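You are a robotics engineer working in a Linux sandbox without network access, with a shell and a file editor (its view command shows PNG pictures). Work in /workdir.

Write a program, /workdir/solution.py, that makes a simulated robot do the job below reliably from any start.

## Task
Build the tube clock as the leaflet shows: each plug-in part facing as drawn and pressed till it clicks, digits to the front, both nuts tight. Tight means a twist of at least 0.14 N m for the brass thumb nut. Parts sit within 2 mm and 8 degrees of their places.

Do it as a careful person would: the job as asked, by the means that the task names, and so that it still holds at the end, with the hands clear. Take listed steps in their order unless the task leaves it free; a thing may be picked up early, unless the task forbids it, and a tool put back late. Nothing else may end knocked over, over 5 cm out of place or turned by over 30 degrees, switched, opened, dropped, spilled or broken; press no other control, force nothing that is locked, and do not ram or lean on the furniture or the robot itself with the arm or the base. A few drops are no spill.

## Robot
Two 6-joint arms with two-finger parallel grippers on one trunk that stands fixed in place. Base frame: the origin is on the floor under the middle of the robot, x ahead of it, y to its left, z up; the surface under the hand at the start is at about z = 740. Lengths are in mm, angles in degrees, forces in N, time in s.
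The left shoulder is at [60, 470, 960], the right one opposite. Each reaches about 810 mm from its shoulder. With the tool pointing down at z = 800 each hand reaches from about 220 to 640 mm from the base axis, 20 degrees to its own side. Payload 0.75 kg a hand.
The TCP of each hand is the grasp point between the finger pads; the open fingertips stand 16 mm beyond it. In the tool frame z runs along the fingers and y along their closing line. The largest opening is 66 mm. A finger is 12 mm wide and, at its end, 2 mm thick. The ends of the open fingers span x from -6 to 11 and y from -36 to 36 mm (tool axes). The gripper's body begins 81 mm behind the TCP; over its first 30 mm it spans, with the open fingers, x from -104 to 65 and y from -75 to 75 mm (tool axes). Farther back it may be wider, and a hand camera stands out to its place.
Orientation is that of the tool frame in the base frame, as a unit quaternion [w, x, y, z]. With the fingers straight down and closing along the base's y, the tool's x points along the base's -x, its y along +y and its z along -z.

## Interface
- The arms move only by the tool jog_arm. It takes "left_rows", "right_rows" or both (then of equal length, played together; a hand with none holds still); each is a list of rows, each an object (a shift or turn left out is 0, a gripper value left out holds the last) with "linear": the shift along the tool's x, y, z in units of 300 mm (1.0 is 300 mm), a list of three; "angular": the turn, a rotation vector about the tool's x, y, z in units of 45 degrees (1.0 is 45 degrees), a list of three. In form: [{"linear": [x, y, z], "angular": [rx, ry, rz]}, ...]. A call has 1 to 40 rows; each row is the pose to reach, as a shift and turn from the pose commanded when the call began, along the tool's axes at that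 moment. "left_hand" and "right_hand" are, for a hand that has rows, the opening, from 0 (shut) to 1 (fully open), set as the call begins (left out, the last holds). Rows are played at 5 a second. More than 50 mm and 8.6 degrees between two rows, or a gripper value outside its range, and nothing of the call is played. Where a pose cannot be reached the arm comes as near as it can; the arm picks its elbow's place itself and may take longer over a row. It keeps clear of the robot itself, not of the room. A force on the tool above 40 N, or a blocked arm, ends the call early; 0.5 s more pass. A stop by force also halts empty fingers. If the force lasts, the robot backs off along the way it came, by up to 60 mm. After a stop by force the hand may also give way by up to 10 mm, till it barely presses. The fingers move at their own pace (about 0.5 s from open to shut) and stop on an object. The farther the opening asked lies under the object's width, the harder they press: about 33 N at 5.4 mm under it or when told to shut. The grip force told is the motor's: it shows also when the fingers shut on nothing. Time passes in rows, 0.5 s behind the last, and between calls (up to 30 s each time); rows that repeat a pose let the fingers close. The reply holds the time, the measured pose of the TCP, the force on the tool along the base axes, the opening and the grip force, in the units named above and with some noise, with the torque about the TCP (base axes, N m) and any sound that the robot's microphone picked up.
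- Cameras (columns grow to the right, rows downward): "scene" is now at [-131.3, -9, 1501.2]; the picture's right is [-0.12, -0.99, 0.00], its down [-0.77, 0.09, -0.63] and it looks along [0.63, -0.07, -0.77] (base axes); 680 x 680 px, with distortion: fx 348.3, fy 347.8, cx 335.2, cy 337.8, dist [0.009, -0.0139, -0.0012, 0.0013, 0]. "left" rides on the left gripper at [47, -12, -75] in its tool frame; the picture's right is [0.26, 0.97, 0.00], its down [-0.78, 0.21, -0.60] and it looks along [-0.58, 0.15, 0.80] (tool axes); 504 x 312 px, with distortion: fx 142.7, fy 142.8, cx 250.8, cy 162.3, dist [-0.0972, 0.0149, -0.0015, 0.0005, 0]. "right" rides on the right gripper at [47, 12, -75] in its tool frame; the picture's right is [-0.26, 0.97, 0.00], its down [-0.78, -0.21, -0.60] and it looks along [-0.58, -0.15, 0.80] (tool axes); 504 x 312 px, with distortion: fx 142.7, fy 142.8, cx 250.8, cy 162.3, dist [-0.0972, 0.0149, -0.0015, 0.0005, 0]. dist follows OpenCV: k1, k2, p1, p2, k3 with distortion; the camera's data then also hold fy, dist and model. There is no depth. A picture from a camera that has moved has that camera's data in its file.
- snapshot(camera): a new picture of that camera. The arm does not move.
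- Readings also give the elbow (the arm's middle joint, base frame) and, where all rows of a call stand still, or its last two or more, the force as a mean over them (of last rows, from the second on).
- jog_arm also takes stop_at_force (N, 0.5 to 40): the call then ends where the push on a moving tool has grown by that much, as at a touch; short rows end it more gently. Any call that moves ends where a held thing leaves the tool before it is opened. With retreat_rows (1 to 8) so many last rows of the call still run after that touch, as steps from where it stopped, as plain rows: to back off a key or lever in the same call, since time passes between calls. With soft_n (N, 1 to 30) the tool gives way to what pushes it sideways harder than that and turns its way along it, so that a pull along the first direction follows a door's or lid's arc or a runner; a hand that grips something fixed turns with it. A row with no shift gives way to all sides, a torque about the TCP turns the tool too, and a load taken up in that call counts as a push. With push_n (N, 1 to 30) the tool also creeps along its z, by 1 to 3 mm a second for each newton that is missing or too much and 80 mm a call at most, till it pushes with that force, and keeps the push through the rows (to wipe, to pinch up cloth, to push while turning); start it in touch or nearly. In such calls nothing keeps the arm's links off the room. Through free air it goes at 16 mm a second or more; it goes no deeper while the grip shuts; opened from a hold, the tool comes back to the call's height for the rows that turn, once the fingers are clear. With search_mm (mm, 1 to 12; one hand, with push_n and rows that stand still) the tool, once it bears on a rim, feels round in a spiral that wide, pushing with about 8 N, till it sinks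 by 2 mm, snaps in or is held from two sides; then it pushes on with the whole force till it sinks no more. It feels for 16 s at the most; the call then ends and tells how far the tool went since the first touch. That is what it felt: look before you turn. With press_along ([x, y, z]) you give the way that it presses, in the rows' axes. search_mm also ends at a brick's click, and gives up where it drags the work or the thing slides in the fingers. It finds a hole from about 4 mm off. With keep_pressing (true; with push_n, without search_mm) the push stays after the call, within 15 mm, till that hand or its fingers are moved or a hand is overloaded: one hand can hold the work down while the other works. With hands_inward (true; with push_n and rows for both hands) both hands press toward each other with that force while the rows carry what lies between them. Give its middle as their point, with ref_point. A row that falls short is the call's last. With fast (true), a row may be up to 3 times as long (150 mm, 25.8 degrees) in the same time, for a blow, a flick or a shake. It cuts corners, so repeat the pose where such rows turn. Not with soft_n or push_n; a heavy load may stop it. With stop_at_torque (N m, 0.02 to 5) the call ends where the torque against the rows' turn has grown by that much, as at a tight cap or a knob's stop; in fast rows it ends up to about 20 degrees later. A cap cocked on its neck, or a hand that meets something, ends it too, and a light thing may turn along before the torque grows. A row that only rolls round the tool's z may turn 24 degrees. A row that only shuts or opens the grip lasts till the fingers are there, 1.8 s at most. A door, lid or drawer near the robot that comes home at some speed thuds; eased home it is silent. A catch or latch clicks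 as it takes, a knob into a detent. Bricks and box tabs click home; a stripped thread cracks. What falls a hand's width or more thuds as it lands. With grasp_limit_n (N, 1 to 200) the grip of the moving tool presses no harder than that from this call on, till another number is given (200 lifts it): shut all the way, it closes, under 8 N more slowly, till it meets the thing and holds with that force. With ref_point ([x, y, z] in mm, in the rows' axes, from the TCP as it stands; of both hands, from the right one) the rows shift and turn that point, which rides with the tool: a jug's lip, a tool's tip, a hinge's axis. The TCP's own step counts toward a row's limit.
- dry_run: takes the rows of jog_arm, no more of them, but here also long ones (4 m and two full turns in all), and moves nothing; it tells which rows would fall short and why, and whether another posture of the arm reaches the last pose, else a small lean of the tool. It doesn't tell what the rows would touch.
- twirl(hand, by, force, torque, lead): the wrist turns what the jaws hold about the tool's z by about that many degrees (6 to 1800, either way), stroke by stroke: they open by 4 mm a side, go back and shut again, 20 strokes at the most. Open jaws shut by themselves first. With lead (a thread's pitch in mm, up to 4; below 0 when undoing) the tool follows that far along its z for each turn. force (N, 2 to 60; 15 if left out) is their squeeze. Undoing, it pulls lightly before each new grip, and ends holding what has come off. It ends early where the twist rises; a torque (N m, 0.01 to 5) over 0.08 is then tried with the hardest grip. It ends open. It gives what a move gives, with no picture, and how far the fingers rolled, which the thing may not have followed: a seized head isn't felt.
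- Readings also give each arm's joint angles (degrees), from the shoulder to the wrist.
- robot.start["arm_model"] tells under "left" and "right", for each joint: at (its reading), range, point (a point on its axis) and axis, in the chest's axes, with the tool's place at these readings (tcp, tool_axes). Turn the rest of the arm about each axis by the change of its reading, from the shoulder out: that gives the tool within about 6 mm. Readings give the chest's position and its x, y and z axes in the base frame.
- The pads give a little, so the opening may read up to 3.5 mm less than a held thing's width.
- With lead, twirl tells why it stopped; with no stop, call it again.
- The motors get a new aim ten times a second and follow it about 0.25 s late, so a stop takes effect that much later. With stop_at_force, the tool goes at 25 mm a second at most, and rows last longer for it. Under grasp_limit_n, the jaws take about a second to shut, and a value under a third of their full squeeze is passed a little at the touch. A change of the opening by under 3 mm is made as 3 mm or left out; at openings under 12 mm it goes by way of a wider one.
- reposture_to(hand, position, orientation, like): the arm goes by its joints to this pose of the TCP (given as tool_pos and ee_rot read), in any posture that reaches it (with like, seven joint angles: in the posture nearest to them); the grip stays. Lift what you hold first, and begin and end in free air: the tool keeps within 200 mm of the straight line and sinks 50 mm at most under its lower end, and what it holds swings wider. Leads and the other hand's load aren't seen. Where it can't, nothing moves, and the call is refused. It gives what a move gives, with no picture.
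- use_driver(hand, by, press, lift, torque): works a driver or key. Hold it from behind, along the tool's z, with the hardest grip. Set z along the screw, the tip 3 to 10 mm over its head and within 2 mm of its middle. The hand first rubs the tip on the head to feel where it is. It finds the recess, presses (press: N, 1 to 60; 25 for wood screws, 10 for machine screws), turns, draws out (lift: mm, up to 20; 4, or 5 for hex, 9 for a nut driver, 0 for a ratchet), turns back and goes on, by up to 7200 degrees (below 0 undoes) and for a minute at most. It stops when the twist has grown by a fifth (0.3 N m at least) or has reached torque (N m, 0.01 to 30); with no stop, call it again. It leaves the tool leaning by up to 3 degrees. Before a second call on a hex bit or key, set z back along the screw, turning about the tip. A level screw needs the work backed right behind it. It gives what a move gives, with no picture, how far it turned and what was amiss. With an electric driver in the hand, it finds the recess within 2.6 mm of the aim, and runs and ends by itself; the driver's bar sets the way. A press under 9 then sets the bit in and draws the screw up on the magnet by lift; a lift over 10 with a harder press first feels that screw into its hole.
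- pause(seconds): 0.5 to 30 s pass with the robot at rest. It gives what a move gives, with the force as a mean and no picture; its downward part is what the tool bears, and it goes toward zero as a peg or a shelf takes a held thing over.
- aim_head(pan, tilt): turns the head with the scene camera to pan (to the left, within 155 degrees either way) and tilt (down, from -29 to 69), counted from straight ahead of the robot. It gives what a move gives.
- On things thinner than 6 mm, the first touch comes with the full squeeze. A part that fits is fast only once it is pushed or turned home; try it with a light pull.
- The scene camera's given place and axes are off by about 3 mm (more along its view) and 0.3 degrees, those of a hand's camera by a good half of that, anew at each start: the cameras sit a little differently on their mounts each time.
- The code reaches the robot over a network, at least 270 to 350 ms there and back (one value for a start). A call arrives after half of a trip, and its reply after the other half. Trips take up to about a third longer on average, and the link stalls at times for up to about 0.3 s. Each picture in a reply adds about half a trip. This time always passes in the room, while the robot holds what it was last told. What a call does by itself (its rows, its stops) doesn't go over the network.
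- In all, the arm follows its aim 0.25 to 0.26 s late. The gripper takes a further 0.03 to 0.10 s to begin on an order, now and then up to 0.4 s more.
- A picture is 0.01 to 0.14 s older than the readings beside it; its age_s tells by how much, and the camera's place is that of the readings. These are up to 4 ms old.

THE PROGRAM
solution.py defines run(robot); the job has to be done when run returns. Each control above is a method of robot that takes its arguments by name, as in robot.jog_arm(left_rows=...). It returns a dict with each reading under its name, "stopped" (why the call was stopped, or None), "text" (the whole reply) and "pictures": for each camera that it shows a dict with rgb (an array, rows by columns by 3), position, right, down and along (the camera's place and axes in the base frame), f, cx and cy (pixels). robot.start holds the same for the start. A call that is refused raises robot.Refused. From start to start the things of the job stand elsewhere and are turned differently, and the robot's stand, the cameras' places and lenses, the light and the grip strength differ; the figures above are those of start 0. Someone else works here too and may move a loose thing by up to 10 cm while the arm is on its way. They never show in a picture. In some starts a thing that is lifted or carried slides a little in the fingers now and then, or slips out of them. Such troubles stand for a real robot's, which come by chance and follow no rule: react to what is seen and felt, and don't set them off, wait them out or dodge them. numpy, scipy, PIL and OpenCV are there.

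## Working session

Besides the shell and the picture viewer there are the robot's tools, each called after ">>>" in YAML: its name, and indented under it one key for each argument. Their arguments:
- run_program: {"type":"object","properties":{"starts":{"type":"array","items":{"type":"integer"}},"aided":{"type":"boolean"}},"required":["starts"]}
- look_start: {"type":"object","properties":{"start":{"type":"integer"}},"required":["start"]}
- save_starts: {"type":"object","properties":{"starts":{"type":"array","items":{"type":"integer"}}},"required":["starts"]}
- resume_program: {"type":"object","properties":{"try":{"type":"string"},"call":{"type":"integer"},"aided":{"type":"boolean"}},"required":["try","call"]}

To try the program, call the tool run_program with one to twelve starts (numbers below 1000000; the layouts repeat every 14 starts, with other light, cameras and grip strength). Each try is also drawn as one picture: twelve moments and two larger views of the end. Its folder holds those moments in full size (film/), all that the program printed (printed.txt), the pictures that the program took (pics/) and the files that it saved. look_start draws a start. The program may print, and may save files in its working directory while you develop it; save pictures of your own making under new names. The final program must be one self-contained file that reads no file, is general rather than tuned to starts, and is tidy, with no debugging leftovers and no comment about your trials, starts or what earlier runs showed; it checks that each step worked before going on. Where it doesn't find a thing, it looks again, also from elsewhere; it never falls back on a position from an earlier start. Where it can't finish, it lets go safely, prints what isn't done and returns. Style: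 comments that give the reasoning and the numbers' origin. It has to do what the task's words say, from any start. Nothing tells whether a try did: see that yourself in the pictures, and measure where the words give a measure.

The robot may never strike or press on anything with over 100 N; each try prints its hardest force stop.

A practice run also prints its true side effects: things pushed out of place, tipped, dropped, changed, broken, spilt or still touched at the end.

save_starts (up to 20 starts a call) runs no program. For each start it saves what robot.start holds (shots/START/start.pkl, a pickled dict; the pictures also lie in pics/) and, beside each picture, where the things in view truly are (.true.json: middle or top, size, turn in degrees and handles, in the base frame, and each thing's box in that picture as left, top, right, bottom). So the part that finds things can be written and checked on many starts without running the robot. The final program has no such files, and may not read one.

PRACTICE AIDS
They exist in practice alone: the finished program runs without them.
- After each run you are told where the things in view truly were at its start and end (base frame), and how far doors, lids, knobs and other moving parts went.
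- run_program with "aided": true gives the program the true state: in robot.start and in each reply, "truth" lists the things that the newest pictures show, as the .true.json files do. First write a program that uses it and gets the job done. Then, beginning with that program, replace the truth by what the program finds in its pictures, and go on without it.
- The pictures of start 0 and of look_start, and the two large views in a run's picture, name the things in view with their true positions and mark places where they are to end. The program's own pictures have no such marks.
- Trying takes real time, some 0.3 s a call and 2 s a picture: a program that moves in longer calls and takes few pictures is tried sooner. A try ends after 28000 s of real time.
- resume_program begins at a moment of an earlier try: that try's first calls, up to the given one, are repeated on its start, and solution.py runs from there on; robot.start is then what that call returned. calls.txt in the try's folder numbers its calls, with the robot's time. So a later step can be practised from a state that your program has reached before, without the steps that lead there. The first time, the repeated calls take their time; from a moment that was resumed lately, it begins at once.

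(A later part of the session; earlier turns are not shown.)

```bash
cd /workdir; cat src/80_looking.py
```

```text
# ----------------------------------------------------------------------------
# Looking about: with the head, and closely with the hands.
# ----------------------------------------------------------------------------

# Views for calibration as (distance, spin, lean, toward); between them they work every joint.
VIEWS = [(230, 0, 0, 0), (190, 60, 0, 0), (180, 100, 25, 100), (170, 0, 30, 0), (180, -100, 25, -100),
         (170, -40, 25, 70), (170, 40, 25, -70)]
# Twelve patches that cover the bench; from 235 mm a hand's camera shows them twice as sharp as the head's does.
PATCHES = [np.array([x, y, TABLE]) for x in (250, 430, 610) for y in (-460, -240, -20, 200)]
PATCH_SPAN = np.array([175, 160])


class Looking:
    """The robot's ways of finding and measuring things.  Each one that fails raises Trouble."""

    def __init__(self, robot):
        self.link = Link(robot)
        self.arms = [Arm(self.link, side) for side in ("left", "right")]
        self.bench = Bench(self.link)
        self.anchors, self.head = [], tuple(robot.start["head pan, tilt"])

    def other(self, arm):
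        return self.arms[arm is self.arms[0]]

    def nearest(self, frame):
        return min(self.arms, key=lambda arm: apart(frame, pose(arm.shoulder)))

    def ready(self):
        """The arms that are calibrated; four views from different sides fix the offsets."""
        return [arm for arm in self.arms if len(arm.views) >= 4]

    def go(self, arm, target):
        """Moves a hand and its load through free air, with the other hand out of the way."""
        if self.other(arm).held is None:
            self.park(self.other(arm))
        self.fly(arm, target)

    def fly(self, arm, target):
        thing = arm.held
        load = None if thing is None else carry(arm.hold, thing.cloud())
        reply = travel(arm, target, self.bench.boxes(thing), load)
        self.check_hold(arm)
        if reply["stopped"]:
            raise Trouble(f"the {arm.side} arm was stopped: {reply['stopped']}")

    def check_hold(self, arm):
        """No part is under 5 mm wide, and the pads give by 3.5 mm at most."""
        if arm.held is not None and (arm.opening < 1.2 or arm.emptied):
            thing, arm.held = arm.held, None
            self.bench.lose(thing, arm.tool @ arm.hold)
            raise Trouble(f"the {thing.kind.part} is no longer in the hand")

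    def park(self, arm):
        """Puts a hand beside the bench, out of the other's way and out of the head camera's view."""
        if not arm.parked:
            self.fly(arm, pose((300, np.sign(arm.shoulder[1]) * 430, 960), pointing(0)))
            arm.parked = True

    def head_pictures(self):
        """Pictures of the bench with the hands out of the way; for a second and third the head turns aside."""
        for arm in self.arms:
            self.park(arm)
        yield self.bench.picture()
        for aside in (-15, 15):
            self.link.call("aim_head", pan=self.head[0] + aside, tilt=self.head[1] - 5)
            shot = self.bench.picture()
            self.link.call("aim_head", pan=self.head[0], tilt=self.head[1])
            yield shot

    def hand_pictures(self):
        """Pictures of the bench patch by patch, each with its patch; they also show what is hidden from the head."""
        for patch in PATCHES:
            arm = self.nearest(pose(patch))
            tool = view_pose(arm, patch, 235)
            if tool is not None:
                arm.grip(WIDEST)
                self.go(arm, tool)
                yield arm.look(), patch

    def survey(self):
        """Takes stock with the head; if that cannot find the base, the hands look for it."""
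        bench = self.bench
        for shot in self.head_pictures():
            if bench.find_base(shot):
                return bench.survey(shot)
        if not any(bench.find_base(shot) for shot, _ in self.hand_pictures()):
            raise Trouble("the base is not in sight")
        bench.survey(next(self.head_pictures()))

    def hunt(self, name):
        """Looks for a kind of part that the last survey lacks, first with the head and then with the hands."""
        bench = self.bench

        def shows(shot, middle, span):
            if bench.rack is None:
                bench.find_rack(shot)
            if name == "plate":
                bench.find_plate(bench.bare(shot))
            else:
                bench.find_small(shot, middle, span)
            return bool(bench.of_kind(name))

        if not (any(shows(shot, SMALL_BENCH, SMALL_SPAN) for shot in self.head_pictures())
                or any(shows(shot, patch, PATCH_SPAN) for shot, patch in self.hand_pictures())):
            # The part may be among the specks that were passed over, or else at a place that was given up.
            if bench.fixtures is None:
                bench.failures.clear()
            bench.fixtures = None
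            raise Trouble(f"no {name} is in sight")

    def comb(self, name):
        """Puts the best find in all of the hands' pictures in the place of the head's guesses at a small part."""
        bench, kind, offers = self.bench, KINDS[name], []
        bench.eluded = []
        for shot, patch in self.hand_pictures():
            shot = shot.without(shot.cover(bench.clock(), bench.base, 2))
            places = bench.places(shot, patch, PATCH_SPAN)
            offers += [recognise(shot, kind, frame, 4, [0] if kind.round else range(0, 360, 90))
                       for _, frame in search_small(shot, kind, places)[:4]]
            # A fallen part fits less well, but nothing else lies where the head cannot see.
            offers += [(kind.merit + 0.1, pose(place)) for place in places if place[0] < HIDDEN and name in bench.lost]
        offers = [(score - 0.2 * bench.misses(Thing(kind, frame)), frame) for score, frame in offers
                  if not any(thing.sure and apart(thing.frame, frame) < 14 for thing in bench.loose)]
        score, frame = max(offers, key=first_of, default=(0, None))
        if score > kind.merit:
            bench.loose = [thing for thing in bench.loose if thing.sure or thing.kind.large
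                           or (thing.kind.part != name and apart(thing.frame, frame) > 14)] + [Thing(kind, frame)]

    def look_at(self, arm, point, room, distance, *slant):
        """A picture of a point from that far, or as much farther as leaves the hand that room; None beyond reach."""
        for farther in range(0, 121, 20):
            tool = view_pose(arm, point, distance + farther, *slant)
            cloud = None if tool is None else carry(tool, hand_points(WIDEST))
            if tool is not None and room_around(cloud, self.bench.boxes()) > room and room_ahead(cloud) > 0:
                self.go(arm, tool)
                return arm.look()
        return None

    def learn_arm(self, arm, views):
        """Looks at the base from several sides, to learn how far the arm's readings are off."""
        bench = self.bench
        arm.grip(WIDEST)
        for view in views:
            # Before calibration the hand may be 20 mm from where it is read.
            shot = self.look_at(arm, carry(bench.base, 15 * Z), 35, *view)
            if shot is None:
                continue
            start = slide(shot, BASE, bench.base, 30, 1.5)[1]
            match = fit(shot, BASE, start, (10, 10, 10, 5, 5, 5), (3, 1.5, 0.7, 0), rounds=5)
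            if match.score < 0.75:
                continue
            if not arm.views:
                find_blur(shot, BASE, match.frame)
            arm.views.append((arm.joints.copy(), inv(shot.camera) @ match.frame, match.sure, len(self.anchors) - 1))
            arm.mount = find_mount(arm.lens, arm.brightest, arm.told_mount)
            places = calibrate(self.arms, self.anchors)
            bench.base = level(*places[-1, :2], TABLE, places[-1, 2])

    def learn_arms(self, *lessons):
        """Calibrates on the base where the head camera has just seen it, and then that camera on the arms."""
        bench, seen = self.bench, self.bench.base
        self.anchors.append((*seen[:2, 3], yaw_of(seen)))
        for arm, views in lessons:
            self.learn_arm(arm, views)
        bench.mend(bench.base[:3, 3] - seen[:3, 3])
        if any(arm not in self.ready() for arm, _ in lessons):
            raise Trouble("too few good views of the base")

    def past_hands(self, arm, shot):
        """A hand's picture without its load and without the other hand, where that holds on near by."""
        other = self.other(arm)
        if arm.held is not None:
            shot = shot.without(shot.cover(arm.held.kind.solids, arm.tool @ arm.hold))
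        if other.held is not None:
            shot = shot.without(grow(finger_mask(shot.lens, inv(other.tool) @ shot.camera, other.opening), 2))
        return shot

    def see_base(self, arm, shot):
        """Measures the base in a hand's picture."""
        bench, model, shot = self.bench, self.bench.clock(), self.past_hands(arm, shot)
        glass = [GLASS.moved(*thing.frame[:3, 3]) for thing in bench.mounted if thing.kind.name == "tube"]
        if glass:
            shot = shot.without(shot.cover(glass, bench.base, 1))
        known, doubt = upright(bench.base, TABLE), (4, 4, 1.5, 0.5, 0.5, 3)
        match = fit(shot, model, bench.base, doubt, (3, 1.2, 0), known)
        if match.score < 0.75:
            # Seen along the row, the wall of a hole in the plate can pass for its rim, 4.5 mm farther on.
            other = max((fit(shot, model, match.frame @ pose(X * by), doubt, (1.2, 0), known) for by in (4.5, -4.5)),
                        key=score_of)
            match = other if other.score > match.score + 0.05 else match
        if match.score < 0.62:
            # It may have been pushed farther than a fit reaches.
            found = [slide(shot, model, known @ level(0, 0, 0, yaw), 40, 1.5) for yaw in (0, 7, -7)]
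            start = max(found, key=first_of)[1]
            match = max(match, fit(shot, model, start, (10, 10, 1.5, 0.5, 0.5, 8), (3, 1.5, 0.7, 0)), key=score_of)
        # Glare on the plate spoils the score, so a fit that stays where the base was needs less.
        if match.score < (0.35 if apart(match.frame, known) < 3 else 0.5) or match.shown < 0.03:
            bench.stale = True
            raise Trouble("the base is not where it was")
        bench.move_base(match.frame)

    def see_rack(self, arm, shot):
        """Measures the rack in a hand's picture; its tubes go with it."""
        bench, model, shot = self.bench, self.bench.stock(), self.past_hands(arm, shot)
        match = fit(shot, model, slide(shot, model, bench.rack, 10, 1.5)[1], (6, 6, 2, 0.4, 0.4, 3), (2, 1, 0))
        # A tube that has fallen back on it spoils the score, so a fit that stays where the rack was needs less.
        if match.score < (0.35 if apart(match.frame, bench.rack) < 4 else 0.5):
            bench.stale = True
            raise Trouble("the rack is not where it was")
        bench.move_rack(upright(match.frame, match.frame[2, 3]))

    def see_loose(self, arm, thing, span):
        """Measures a thing that lies within span of where it was last seen."""
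        kind, shot, frame = thing.kind, arm.look(), thing.frame
        if kind.name == "base" or thing.perched:
            self.see_base(arm, shot)
        if kind.name == "base":
            thing.frame = upright(self.bench.base, TABLE)
            return
        # A tube's turn is better known from face_tube than from above.
        spin = 0.01 if kind.round or kind.name == "tube" else 8
        if thing.perched and kind.name == "sleeve":
            # It hardly shows against the dark board.  Its stud tells where it is, and the grip whether it is there.
            good = True
        elif thing.perched:
            match = fit(shot, kind.visible, frame, (3, 3, 1.5, 4, 4, spin), (2, 1, 0))
            good, frame = match.score > 0.55 and match.shown > 0.3, match.frame
        elif kind.name == "tube":
            match = fit(self.only_tube(shot, thing), TUBE, frame, (4, 4, *ON_TABLE, spin), (2, 1, 0))
            good, frame = match.score > 0.6 and match.shown > 0.3, upright(match.frame, frame[2, 3])
        elif kind is LYING_TUBE:
            places = self.bench.floor(frame[:3, 3], 32 + span)
            ways = [turn(Z * yaw) @ -frame[:3, 1] for yaw in range(-42, 43, 6)]
            score, middle, way = find_tube([self.without_others(shot, thing)], places, ways)
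            # Seen along its length from here, a lying tube is 10 mm in doubt; only a plain move counts.
            good, found = score > 0.42, level(*middle - 9.5 * Z, heading_of(way) + 90)
            frame = found if apart(found, frame) > 14 else frame
        elif kind.large:
            # The plate lies on its rest or on the table; its size in the picture tells which.
            starts = [frame] + [slide(shot, sketch, upright(frame, TABLE + rest), span, 1.5)[1]
                                for sketch, rest in ((kind.sketch, kind.rest), (kind.solids, 0))]
            match = max((fit(shot, kind.solids, start, (4, 4, 2, 0.3, 0.3, spin), (2, 1, 0)) for start in starts),
                        key=score_of)
            good, frame = match.score > 0.65 and match.shown > 0.3, upright(match.frame, match.frame[2, 3])
        else:
            turns = [0] if kind.fallen or kind.round else kind.turns if span > 10 else range(0, 360, 90)
            score, frame = recognise(shot, kind, frame, span, turns)
            good = score > kind.merit - 0.1
        if not good:
            self.bench.put_by(thing)
            raise Trouble(f"the {kind.name} is not where it was")
        thing.frame, thing.seen, thing.doubted = frame, True, False

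    def examine(self, thing):
        """Finds out from three sides how a part lies that may have fallen."""
        arm, kinds = self.nearest(thing.frame), LIES[thing.kind.part]
        arm.grip(WIDEST)
        shots = [self.look_at(arm, thing.frame[:3, 3], 15, 140, *slant)
                 for slant in ((0, 10, 0), (60, 20, 70), (-60, 20, -70))]
        shots, offers = [shot for shot in shots if shot is not None], []
        for kind in kinds:
            for first in shots[:2]:
                frame = recognise(first, kind, thing.frame, 15 + kind.size[-2], kind.turns, False)[1]
                scores, frames = zip(*(recognise(shot, kind, frame, 6, [0]) for shot in shots))
                # The views agree within 2.5 mm on what lies on the table, but not on a hole in something higher.
                spread = max(apart(frame, other) for other in frames) if kind.fallen else 0
                offers.append((np.median(scores) - 0.1 * max(spread - 2.5, 0), kind, frame))
        offers = [(score, kind, frame) for score, kind, frame in offers if score > kind.merit]
        if not offers:
            self.bench.put_by(thing)
            raise Trouble(f"no {thing.kind.part} lies there")
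        _, thing.kind, thing.frame = max(offers, key=first_of)
        thing.seen, thing.doubted = True, False
        if thing.kind.fallen and thing.kind.round:
            # It can be rolled any way, and an arm rolls best about its own length.
            thing.frame = level(*thing.frame[:3, 3], arm.outward(thing.frame[:3, 3]))

    def examine_tube(self, tube):
        """Finds a tube that may have fallen, from three sides and then from three more round the find.

        It rolls up to 120 mm.  A standing tube hides its foot from above, so only a lying one is looked at steeply.
        """
        bench, middle, way = self.bench, tube.frame[:3, 3], Z
        arm = self.nearest(tube.frame)
        arm.grip(WIDEST)
        for span, distance, sides in ((130, 190, (0, 65, -65)), (45, 140, (-40, 20, 80))):
            shots = [self.look_at(arm, middle, 15, distance, side, 28 * way[2], side) for side in sides]
            shots = [self.without_others(shot, tube) for shot in shots if shot is not None]
            ways = [Z] + [heading_vector(heading) for heading in range(0, 360, 6)]
            score, middle, way = find_tube(shots, bench.floor(middle, span), ways) if shots else (0, middle, Z)
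            # Clutter gets up to 0.4 in this search, and tubes 0.5 to 0.9.
            if score < 0.48:
                bench.put_by(tube)
                raise Trouble("no tube lies there")
        tube.seen, tube.doubted = True, False
        if way[2] < 0.5:
            tube.kind, tube.frame = LYING_TUBE, level(*middle - 9.5 * Z, heading_of(way) + 90)
            return
        tube.kind, tube.frame = KINDS["tube"], pose(middle - 33.5 * Z)
        for hole in [] if bench.rack is None else [bench.rack @ level(x, y, RACK_FLOOR) for x, y in HOLES]:
            if apart(hole, tube.frame) < 6:
                tube.frame, tube.racked = hole, True

    def without_others(self, shot, tube):
        """A picture without the clock and all tubes but this one."""
        bench = self.bench
        shot = shot.without(shot.cover(bench.clock(), bench.base, 1))
        frames = [thing.frame for thing in bench.of_kind("tube") if thing is not tube]
        for frame in frames + [bench.base @ thing.frame for thing in bench.mounted if thing.kind.name == "tube"]:
            shot = shot.without(shot.cover([TUBE[0], GLASS], frame, 1))
        return shot

    def only_tube(self, shot, tube):
        """Hides the other tubes from a picture, as far as they do not stand behind this one."""
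        own = shot.cover([Solid((0, 0, 7), 11, 55, "glass")], tube.frame, 0)
        for thing in self.bench.of_kind("tube"):
            if thing is not tube:
                cover = shot.cover([GLASS], thing.frame, 1)
                nearer = apart(thing.frame, shot.camera) < apart(tube.frame, shot.camera)
                shot = shot.without(cover if nearer else cover & ~own)
        return shot

    def face_tube(self, tube):
        """Measures which way a tube faces, from its stripe and its digit, till three views agree."""
        arm, yaws = self.nearest(tube.frame), []
        arm.grip(WIDEST)
        # The first view is from the robot's side; the others are from the tube's front, which tells most.
        for aside in (0, 18, -18, 0, 30, -30):
            shot = self.tube_view(arm, tube.frame, yaw_of(tube.frame) + 90 + aside if yaws else aside, 30)
            if shot is None:
                continue
            if tube.racked:
                self.see_rack(arm, shot)
            else:
                sketch = LOOSE_TUBE[:1] + TUBE_SKETCH
                tube.frame = fit(shot, sketch, tube.frame, (4, 4, *ON_TABLE, 0.01), (3, 1.5, 0)).frame
            shot = self.only_tube(shot, tube)
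            # A fit finds the turn from 8 degrees off; till two views are in, every turn is tried.
            turns = range(-45, 46, 15) if len(yaws) > 1 else range(0, 360, 15)
            rough = max((fit(shot, TUBE, tube.frame @ level(0, 0, 0, yaw), (1, 1, *ON_TABLE, 8), (0.5,), rounds=2,
                             judged=0.5) for yaw in turns), key=score_of)
            match = max((fit(shot, TUBE, rough.frame @ level(0, 0, 0, yaw), (1, 1, *ON_TABLE, 15), (1, 0, 0))
                         for yaw in (0, -8, 8)), key=score_of)
            if match.score < 0.5:
                continue
            tube.frame = upright(match.frame, tube.frame[2, 3])
            yaws.append(yaw_of(match.frame))
            offsets = wrap(np.array(yaws) - yaws[-1])
            # Half of the 8 degrees that the task allows.
            near = offsets[np.abs(offsets) < 4]
            if len(near) >= 3 or (len(near) == 2 and len(yaws) >= 4):
                tube.frame = tube.frame @ level(0, 0, 0, near.mean())
                return
        self.bench.put_by(tube)
        raise Trouble("no clear view of a tube")

    def see_facing(self, tube):
        """Measures how far a mounted tube is turned from the front, by the stripe that shows under the plate."""
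        bench, angles = self.bench, []
        arm = self.nearest(bench.base @ tube.frame)
        arm.grip(WIDEST)
        for aside in (0, 10, -10, 0, 20, -20):
            shot = self.tube_view(arm, bench.base @ tube.frame, yaw_of(bench.base) + 90 + aside, 35)
            if shot is None:
                continue
            self.see_base(arm, shot)
            angle = stripe_angle(shot, bench.base @ tube.frame)
            angles += [] if angle is None else [angle]
            # One view is good to 3 degrees, which settles it for a tube that looks right.
            if len(angles) == 3 or (len(angles) == 1 and abs(angles[0]) < 3):
                return float(np.median(angles))
        raise Trouble("no clear view of a tube's stripe")

    def tube_view(self, arm, frame, heading, lean):
        """A picture of a tube along about that heading, from as near as the other tubes allow; None beyond reach."""
        for turned in (0, -15, 15, -30, 30, -50, 50):
            axes = pointing(heading + turned, lean)
            for distance in range(130, 200, 8):
                # This line of sight passes just above the fingertips.
                sight = np.array([-0.3, -np.sign(arm.mount[1, 3]) * 0.08, 0.95]) * distance
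                tool = pose(carry(frame, 25 * Z) - axes @ (sight + arm.mount[:3, 3]), axes)
                if arm.leeway(tool) > 2 and room_around(carry(tool, hand_points(WIDEST)), self.bench.boxes()) > 10:
                    self.go(arm, tool)
                    return arm.look()
        return None

    def see_gripped(self, arm):
        """Measures a thing that the pads have closed on, while it still stands and its height is known."""
        shot, kind = arm.look(), arm.held.kind
        doubt = (1.5, 1.5, 0.2, 0.3, 0.3, 0.01 if kind.round or kind.name == "tube" else 2)
        match = fit(shot, kind.visible, arm.tool @ arm.hold, doubt, (2, 1, 0))
        if match.score > 0.6:
            arm.hold = inv(arm.tool) @ match.frame
        arm.glimpse, arm.pushed = shot.image, False

    def see_held(self, arm, shot):
        """Measures how the held thing sits in the fingers.

        The pads fix it across them.  By its weight it slides down or swings; a push may move it anywhere along them.
        """
        kind, pivot = arm.held.kind, pose(arm.grasp.pivot)
        solids = [solid.moved(*-arm.grasp.pivot) for solid in kind.visible]
        shot = Shot(shot.image, shot.lens, arm.mount, shot.hidden)
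        # The busy board behind a small part can mislead a fit, so there is none while the part shows as before.
        inside = ~grow(shot.hidden | ~shot.cover(kind.visible, arm.hold, 0), 1 if kind.name == "tube" else 2)
        if not kind.large and same_place(arm.glimpse, shot.image, inside):
            return
        doubt = (1.5, 1.5, 2, 2, 5, 1.5) if kind.large else (1.5 if arm.pushed else 0.4, 0.3, 2, 0.5, 3, 0.5)
        match = fit(shot, solids, arm.hold @ pivot, doubt, (2, 1, 0))
        if not kind.large:
            # To the camera a slide sideways looks much like one up or down, so it has to fit plainly better.
            sideways = fit(shot, solids, arm.hold @ pivot, (2, 0.3, 2, 0.5, 3, 0.5), (2, 1, 0))
            match = sideways if sideways.score > match.score + 0.08 else match
        if match.score < 0.55:
            starts = [nudged(arm.hold @ pivot, (0, 0, sunk, 0, swing, 0))
                      for sunk in (0, 4) for swing in (-16, -8, 0, 8, 16)]
            slid = max((fit(shot, solids, start, (1.5, 0.3, 2, 0.5, 5, 0.5), (2, 1, 0)) for start in starts),
                       key=score_of)
            match = slid if slid.score > match.score + 0.12 else match
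        if match.score > 0.55:
            arm.hold, arm.glimpse = match.frame @ inv(pivot), shot.image

    def see_swing(self, arm):
        """Measures how far a push has swung a tube between the pads, which takes the plain table behind its foot."""
        shot, pivot = arm.look(), pose(arm.grasp.pivot)
        shot = Shot(shot.image, shot.lens, arm.mount, shot.hidden)
        solids = [solid.moved(*-arm.grasp.pivot) for solid in LOOSE_TUBE]
        starts = [nudged(arm.hold @ pivot, (0, 0, 0, 0, swing, 0)) for swing in range(-24, 25, 4)]
        match = max((fit(shot, solids, start, (0.7, 0.3, 1.2, 0.5, 2, 0.5), (0.7, 0), judged=0.7) for start in starts),
                    key=score_of)
        arm.hold = match.frame @ inv(pivot)

    def see_both(self, arm):
        """Measures the held thing and the base in one picture, so that the arm's errors cancel."""
        self.check_hold(arm)
        shot = arm.look()
        # A hole hides a tube's foot, and the rest of it would pass for a tube that has swung.
        if not (arm.pushed and arm.held.kind.name == "tube"):
            self.see_held(arm, shot)
        self.see_base(arm, shot)

    def see_mounted(self, arm, thing):
        """Measures a part's pose on the base."""
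        shot, kind = arm.look(), thing.kind
        self.see_base(arm, shot)
        shot = Shot(shot.image, shot.lens, inv(self.bench.base) @ shot.camera, shot.hidden)
        return fit(shot, kind.solids, thing.frame, (2, 2, 2, 1, 1, 0.01 if kind.round else 4), (1.5, 0.7, 0)).frame
```

```bash
cd /workdir; for s in 65 53 48 55; do echo "##### $s"; sed -n '/=== PUT\|natural/,$p' runs/069_start$s/out.txt | grep -v "^ *line\|base #\|^   call\|^   press\|^survey\|in _run_code\|== recover\|  lies" | cut -c1-170 | head -48; done; echo "#### 62"; grep -v "^ *line\|^   press\|^survey\|in _run_code\|  lies" runs/069_start62/out.txt | cut -c1-170 | head -70
```

```text
##### 65
=== PUT buzzer 208.64 -318.98
  plan buzzer [515.1 -118.4] 0.0 right lean 15 roll -0 w 12 to [208.6 -319.0] leeway 19.08 7.62
   loose #24 buzzer 0.98 moved [-0.1 -0.5 -0.0] err [-1.9 3.1 0.0]
   loose #25 buzzer 0.98 moved [0.3 -0.2 -0.0] err [-1.6 2.9 0.0]
   table right -0.03 err [-1.6 2.9 -0.0]
   gripped #26 0.93 moved [0.0 -0.2 0.0 0.0] tip 3.04 err [-0.7 3.0 -0.0]
  took buzzer open 10.6 grip 32.7 call 92
== comb buzzer 102 #27
comb found #39 [('[209.8 -318.5]', '[209.8 -318.5]')]
  plan buzzer [209.8 -318.5] -0.0 right lean 15 roll 0 w 12 to [319.3 -90.3] leeway 7.9 28.23
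   loose #40 buzzer 0.97 moved [0.2 0.4 -0.0] err [-1.0 2.9 0.0]
   loose #41 buzzer 0.90 moved [0.0 0.0 -0.0] err [-1.0 2.9 0.0]
>> Trouble: the right hand has met something. call 150 cpu 73
  examined #45 buzzer [209.6 -318.6] 
  plan buzzer [209.6 -318.6] -0.0 right lean 15 roll 0 w 12 to [319.4 -90.3] leeway 7.86 28.24
   loose #46 buzzer 0.97 moved [0.0 0.3 0.0] err [-1.4 2.6 0.0]
   loose #47 buzzer 0.92 moved [0.5 0.0 0.0] err [-0.9 2.7 0.0]
>> Trouble: the right hand has met something. call 170 cpu 84
  examined #51 buzzer [209.9 -318.2] 
  plan buzzer [209.9 -318.2] -0.0 right lean 15 roll -0 w 12 to [319.4 -90.3] leeway 5.85 28.25
   loose #52 buzzer 0.97 moved [0.3 -0.4 -0.0] err [-0.8 2.4 0.0]
   loose #53 buzzer 0.95 moved [-0.4 0.4 0.0] err [-1.2 2.8 0.0]
>> Trouble: the right hand has met something. call 190 cpu 93
  examined #57 fallen buzzer [269.8 81.9] err [58.8 402.9] tilt 0 z [740.0, 752.0]
  plan fallen buzzer [269.8 81.9] 129.71 none
  plan fallen buzzer [269.8 81.9] 129.71 none
>> Trouble: the fallen buzzer is out of reach. call 202 cpu 108
  examined #61 upturned buzzer [274.3 83.7] err [63.3 404.7] tilt 0 z [740.0, 752.0]
  plan upturned buzzer [274.3 83.7] -61.01 none
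  plan upturned buzzer [274.3 83.7] -61.01 none
>> Trouble: the upturned buzzer is out of reach. call 215 cpu 125
  examined #65 upturned buzzer [274.5 83.7] err [63.5 404.7] tilt 0 z [740.0, 752.0]
  plan upturned buzzer [274.5 83.7] -60.98 none
  plan upturned buzzer [274.5 83.7] -60.98 none
>> Trouble: the upturned buzzer is out of reach. call 227 cpu 140
== comb buzzer 231 #66
comb found #78 [('[585.8 92.4]', '[585.8 92.4]')]
  examined #81 buzzer [589.7 105.8] 
  plan buzzer [589.7 105.8] 0.0 none
  plan buzzer [589.7 105.8] 0.0 none
>> Trouble: the buzzer is out of reach. call 280 cpu 154
  examined #85 buzzer [589.0 107.1] 
  plan buzzer [589.0 107.1] 0.0 none
  plan buzzer [589.0 107.1] 0.0 none
>> Trouble: the buzzer is out of reach. call 291 cpu 161
  examined #89 buzzer [589.0 106.4] 
  plan buzzer [589.0 106.4] 0.0 none
  plan buzzer [589.0 106.4] 0.0 none
##### 53
=== PUT blue module 210.81 -181.08
  plan blue module [469.6 -265.4] -150.0 right lean 15 roll 0 w 20.0 to [210.8 -181.1] leeway 28.86 24.48
   loose #24 blue module 0.93 moved [-0.6 0.9 -12.3] err [1.0 0.5 -0.5] 0.7
  plan blue module [469.0 -264.5] -162.26 right lean 15 roll 0 w 20.0 to [210.8 -181.1] leeway 30.4 24.48
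   loose #25 blue module 0.91 moved [0.3 0.3 -0.5] err [1.3 0.8 -0.5] 0.2
   loose #26 blue module 0.87 moved [-0.1 -0.3 -0.2] err [1.2 0.5 -0.5] 0.1
   table right -0.02 err [1.2 0.5 -0.5] 0.1
   gripped #27 0.85 moved [-0.3 -0.2 0.1 -0.0] tip 2.89 err [1.6 1.0 -0.5] 0.1
  took blue module open 19.2 grip 33.1 call 88
  plan blue module [548.7 -525.0] 0.0 right lean 10 roll -0 w 18 to [317.1 -38.7] leeway 30.06 13.88
>> Trouble: the blue module is not where it was. call 102 cpu 69
  plan blue module [745.0 271.5] 0.0 none
  plan blue module [745.0 271.5] 0.0 left lean 45 roll -0 w 18.0 to [390.0 225.0] leeway 1.69 26.93
>> Trouble: the blue module is not where it was. call 109 cpu 80
== comb blue module 113 #32
comb found #44 [('[211.4 -180.7]', '[211.4 -180.7]')]
  plan blue module [211.4 -180.7] -76.28 none
  plan blue module [211.4 -180.7] -76.28 right lean 15 roll 0 w 20.0 to [290.0 -250.0] leeway 25.32 15.05
   loose #45 blue module 0.73 moved [-0.5 0.7 0.9] err [0.9 0.9 -0.5] -0.3
   loose #46 blue module 0.73 moved [0.5 -0.3 0.5] err [1.3 0.7 -0.5] 0.1
   table right 0.02 err [1.3 0.7 -0.5] 0.1
   gripped #47 0.83 moved [-0.9 -0.1 0.2 0.1] tip 2.01 err [1.4 0.8 -1.5] -0.0
  took blue module open 19.2 grip 33.4 call 171
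  plan blue module [291.9 -248.7] 179.75 right lean -0 roll -0 w 18 to [317.1 -38.7] leeway 23.28 25.13
   loose #48 blue module 0.80 moved [0.4 -1.0 -0.3] err [1.3 0.3 -0.5] -0.6
   loose #49 blue module 0.82 moved [0.2 0.4 0.9] err [1.5 0.7 -0.5] 0.3
   table right 0.08 err [1.5 0.7 -0.4] 0.3
   gripped #50 0.72 moved [-0.8 -0.1 -0.0 0.1] tip 3.63 err [1.3 0.1 -0.4] 0.3
  took blue module open 17.0 grip 33.3 call 191
=== FETCHED blue module from [292.5 -249.3]
== data sweep #50
##### 48
=== PUT chip 209.38 146.93
  plan chip [357.2 23.4] 72.0 left lean 15 roll 0 w 16.0 to [209.4 146.9] leeway 22.07 34.29
   loose #24 chip 0.89 moved [-1.7 -0.3 5.0] err [2.6 2.0 0.0] 0.0
   loose #25 chip 0.87 moved [0.0 -0.3 0.0] err [2.6 1.7 0.0] 0.0
   table left -0.63 err [2.5 1.3 -0.6] 0.0
   gripped #26 0.85 moved [-0.1 0.2 0.0 0.5] tip 2.18 err [2.5 1.1 -0.6] -0.4
  took chip open 14.3 grip 32.9 call 88
  plan chip [549.4 -524.4] 0.0 right lean -0 roll -0 w 16 to [301.5 -3.9] leeway 24.96 22.35
>> Trouble: the chip is not where it was. call 103 cpu 74
  plan chip [463.5 228.8] -18.0 none
  plan chip [463.5 228.8] -18.0 left lean -10 roll 0 w 36.0 to [465.0 200.0] leeway 26.53 19.55
   loose #30 chip 0.51 moved [-27.3 6.3 1.1] 
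   loose #31 chip 0.52 moved [-10.9 1.4 0.2] 
   table left -0.59 
>> Trouble: the chip is not square between the fingers. call 125 cpu 93
== comb chip 129 #32
comb found #44 [('[274.6 -162.0]', '[274.6 -162.0]')]
>> Trouble: no chip lies there. call 180 cpu 152
  examined #51 chip [450.0 233.7] err [243.0 86.7 0.0] 148.8
  plan chip [450.0 233.7] 163.75 none
  plan chip [450.0 233.7] 163.75 left lean -10 roll 0 w 36.0 to [465.0 200.0] leeway 28.41 19.55
   loose #52 chip 0.52 moved [2.3 -3.6 -0.3] 
   loose #53 chip 0.70 moved [-10.9 1.8 179.7] 
  plan chip [441.5 231.9] -16.87 left lean -0 roll -0 w 36.0 to [440.0 175.0] leeway 31.24 26.32
>> Trouble: the chip is not where it was. call 204 cpu 173
== comb chip 208 #55
comb found #67 [('[506.3 -552.4]', '[506.3 -552.4]')]
>> Trouble: no chip lies there. call 257 cpu 227
>> Trouble: no chip lies there. call 268 cpu 246
== comb chip 272 #75
comb found #87 [('[247.8 -0.5]', '[247.8 -0.5]')]
  examined #90 fallen chip [250.6 -0.1] err [43.6 -147.1] tilt 0 z [740.0, 748.0]
  plan fallen chip [250.6 -0.1] -84.42 none
  plan fallen chip [250.6 -0.1] -84.42 none
>> Trouble: the fallen chip is out of reach. call 323 cpu 306
>> Trouble: no chip lies there. call 336 cpu 320
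>> Trouble: no chip lies there. call 350 cpu 339
  File "solution.py", line 3104, in run   File "solution.py", line 3159, in main   File "solution.py", line 2947, in finish   File "solution.py", line 3120, in _stuck Key
##### 55
=== PUT buzzer 217.56 90.6
  plan buzzer [432.6 98.6] 0.0 left lean 10 roll 0 w 12 to [217.6 90.6] leeway 23.81 34.49
   loose #27 buzzer 0.98 moved [1.9 0.3 -0.0] err [3.4 -0.1 0.0]
   loose #28 buzzer 0.97 moved [0.3 -0.2 -0.0] err [3.7 -0.3 0.0]
   table left 0.01 err [3.7 -0.3 0.0]
   gripped #29 0.95 moved [0.4 -0.1 -0.0 0.0] tip 2.17 err [3.9 -1.1 -0.0]
  took buzzer open 10.4 grip 33.1 call 113
  plan buzzer [543.6 -456.0] 0.0 right lean -0 roll -0 w 12 to [320.3 -90.9] leeway 26.39 32.22
>> Trouble: the buzzer is not where it was. call 128 cpu 71
  plan buzzer [560.3 -525.8] 0.0 right lean -0 roll -0 w 12 to [320.3 -90.9] leeway 23.2 32.21
>> Trouble: the buzzer is not where it was. call 135 cpu 77
== comb buzzer 139 #34
comb found #46 [('[552.8 -262.7]', '[552.8 -262.7]')]
  plan buzzer [552.8 -262.7] -0.0 right lean -0 roll -0 w 12 to [320.3 -90.9] leeway 17.41 32.22
   loose #47 buzzer 0.67 moved [-0.8 -0.3 -0.0] 
>> Trouble: the buzzer is not where it was. call 186 cpu 92
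>> Trouble: no buzzer lies there. call 197 cpu 101
== comb buzzer 201 #53
comb found #65 [('[570.1 70.2]', '[570.1 70.2]')]
>> Trouble: no buzzer lies there. call 250 cpu 116
>> Trouble: no buzzer lies there. call 261 cpu 124
== comb buzzer 265 #73
comb found #85 [('[554.8 -566.8]', '[554.8 -566.8]')]
>> Trouble: no buzzer lies there. call 314 cpu 137
>> Trouble: no buzzer lies there. call 325 cpu 143
== comb buzzer 329 #93
comb found #105 [('[583.3 37.3]', '[583.3 37.3]')]
  examined #108 buzzer [586.0 49.9] 
  plan buzzer [586.0 49.9] 0.0 none
  plan buzzer [586.0 49.9] 0.0 none
>> Trouble: the buzzer is out of reach. call 377 cpu 157
  File "solution.py", line 3104, in run   File "solution.py", line 3159, in main   File "solution.py", line 2947, in finish   File "solution.py", line 3120, in _stuck Key
#### 62
== recover call 0 last shot #-1 last scores 

learn left 7 blur 0.65 mount [-0.3 -0.5 0.2] off [0.9 -0.1 0.2 -2.4 0.1 -4.2] stand [0.8 -0.5 0.0] err [0.1 -2.3 0.0] -0.4
== place_base call 22
  plan chip [351.3 17.8] 72.0 left lean -0 roll -0 w 36.0 to [415.0 75.0] leeway 16.65 17.92
   loose #8 chip 0.85 moved [1.1 0.4 4.7] err [-0.6 -2.8 0.0] -0.3
   loose #9 chip 0.84 moved [0.2 0.1 -0.2] err [-0.3 -2.7 0.0] -0.5
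   table left -0.29 err [-0.2 -2.7 -0.3] -0.5
   gripped #10 0.91 moved [0.2 -0.6 0.0 0.4] tip 2.53 err [0.3 -3.0 -0.3] -0.9
  took chip open 34.9 grip 32.5 call 38
  plan base [513.1 66.7] -96.4 left lean -0 roll -0 w 19 to [300.0 -20.0] leeway 1.65 17.97
   loose #11 base 0.86 moved [0.0 -0.1 -0.0] err [0.2 -2.4 0.0] -0.4
   loose #12 base 0.82 moved [0.4 -0.1 -0.0] err [0.5 -2.5 0.0] -0.4
>> Trouble a finger has come down on something call 54 cpu 30
== recover call 54 last shot #12 last scores 0.82
== place_base call 58
  plan base [513.3 66.6] -96.02 left lean -0 roll -0 w 19 to [300.0 -20.0] leeway 1.55 17.97
   loose #14 base 0.84 moved [0.0 0.1 -0.4] err [0.3 -2.3 0.0] -0.4
   loose #15 base 0.82 moved [0.2 -0.3 -0.0] err [0.5 -2.6 0.0] -0.4
>> Trouble the base is not square between the fingers call 74 cpu 36
== recover call 74 last shot #15 last scores 0.82
== place_base call 78
  plan base [512.4 66.7] -96.12 left lean -0 roll -0 w 19 to [300.0 -20.0] leeway 1.9 17.97
   loose #17 base 0.85 moved [-0.0 -0.1 -0.3] err [0.4 -2.5 0.0] -0.4
   loose #18 base 0.85 moved [0.1 0.2 -0.0] err [0.5 -2.3 0.0] -0.4
>> Trouble the base is not square between the fingers call 109 cpu 41
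== recover call 109 last shot #18 last scores 0.85
== place_base call 113
  plan base [505.0 68.3] -95.45 left lean -0 roll -0 w 19 to [300.0 -20.0] leeway 4.83 17.97
   loose #20 base 0.91 moved [0.1 -0.0 -0.1] err [0.0 -1.7 0.0] -0.5
   loose #21 base 0.91 moved [0.5 0.0 -0.1] err [0.5 -1.7 0.0] -0.6
   call 139 stopped in row 4 (left hand): the force on the tool passed its l 
>> Trouble the left hand has met something call 139 cpu 47
== recover call 139 last shot #21 last scores 0.91
== place_base call 143
  plan base [421.7 86.7] -96.95 left lean -0 roll -0 w 19 to [300.0 -20.0] leeway 22.75 17.97
   loose #23 base 0.88 moved [-0.1 -1.0 -0.3] err [0.5 -3.3 0.0] -0.3
   loose #24 base 0.84 moved [0.3 0.3 0.1] err [0.8 -3.1 0.0] -0.2
>> Trouble a finger has come down on something call 149 cpu 56
== recover call 149 last shot #24 last scores 0.84
== place_base call 153
  plan base [421.7 86.6] -96.97 left lean -0 roll -0 w 19 to [300.0 -20.0] leeway 22.74 17.97
   loose #26 base 0.89 moved [-0.5 -1.5 -0.5] err [0.1 -3.9 0.0] -0.5
   loose #27 base 0.84 moved [0.8 0.6 0.3] err [0.9 -3.3 0.0] -0.2
>> Trouble the base is not square between the fingers call 181 cpu 64
== recover call 181 last shot #27 last scores 0.84
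== place_base call 185
  plan base [429.0 85.7] -96.94 left lean -0 roll -0 w 19 to [300.0 -20.0] leeway 21.69 17.97
   loose #29 base 0.88 moved [0.0 -0.8 -0.3] err [-0.0 -3.1 0.0] -0.3
   loose #30 base 0.84 moved [0.0 0.3 0.0] err [0.0 -2.8 0.0] -0.2
>> Trouble the base is not square between the fingers call 215 cpu 71
== recover call 215 last shot #30 last scores 0.84
== place_base call 219
  plan base [434.6 84.0] -97.56 left lean -0 roll -0 w 19 to [300.0 -20.0] leeway 20.76 17.97
   loose #32 base 0.88 moved [-0.2 -0.7 -0.3] err [0.3 -2.8 0.0] 0.1
   loose #33 base 0.84 moved [0.4 0.1 -0.0] err [0.7 -2.7 0.0] 0.1
>> Trouble the base is not square between the fingers call 250 cpu 77
  File "solution.py", line 3104, in run   File "solution.py", line 3129, in main   File "solution.py", line 3120, in _stuck KeyError: 'stuck'
```

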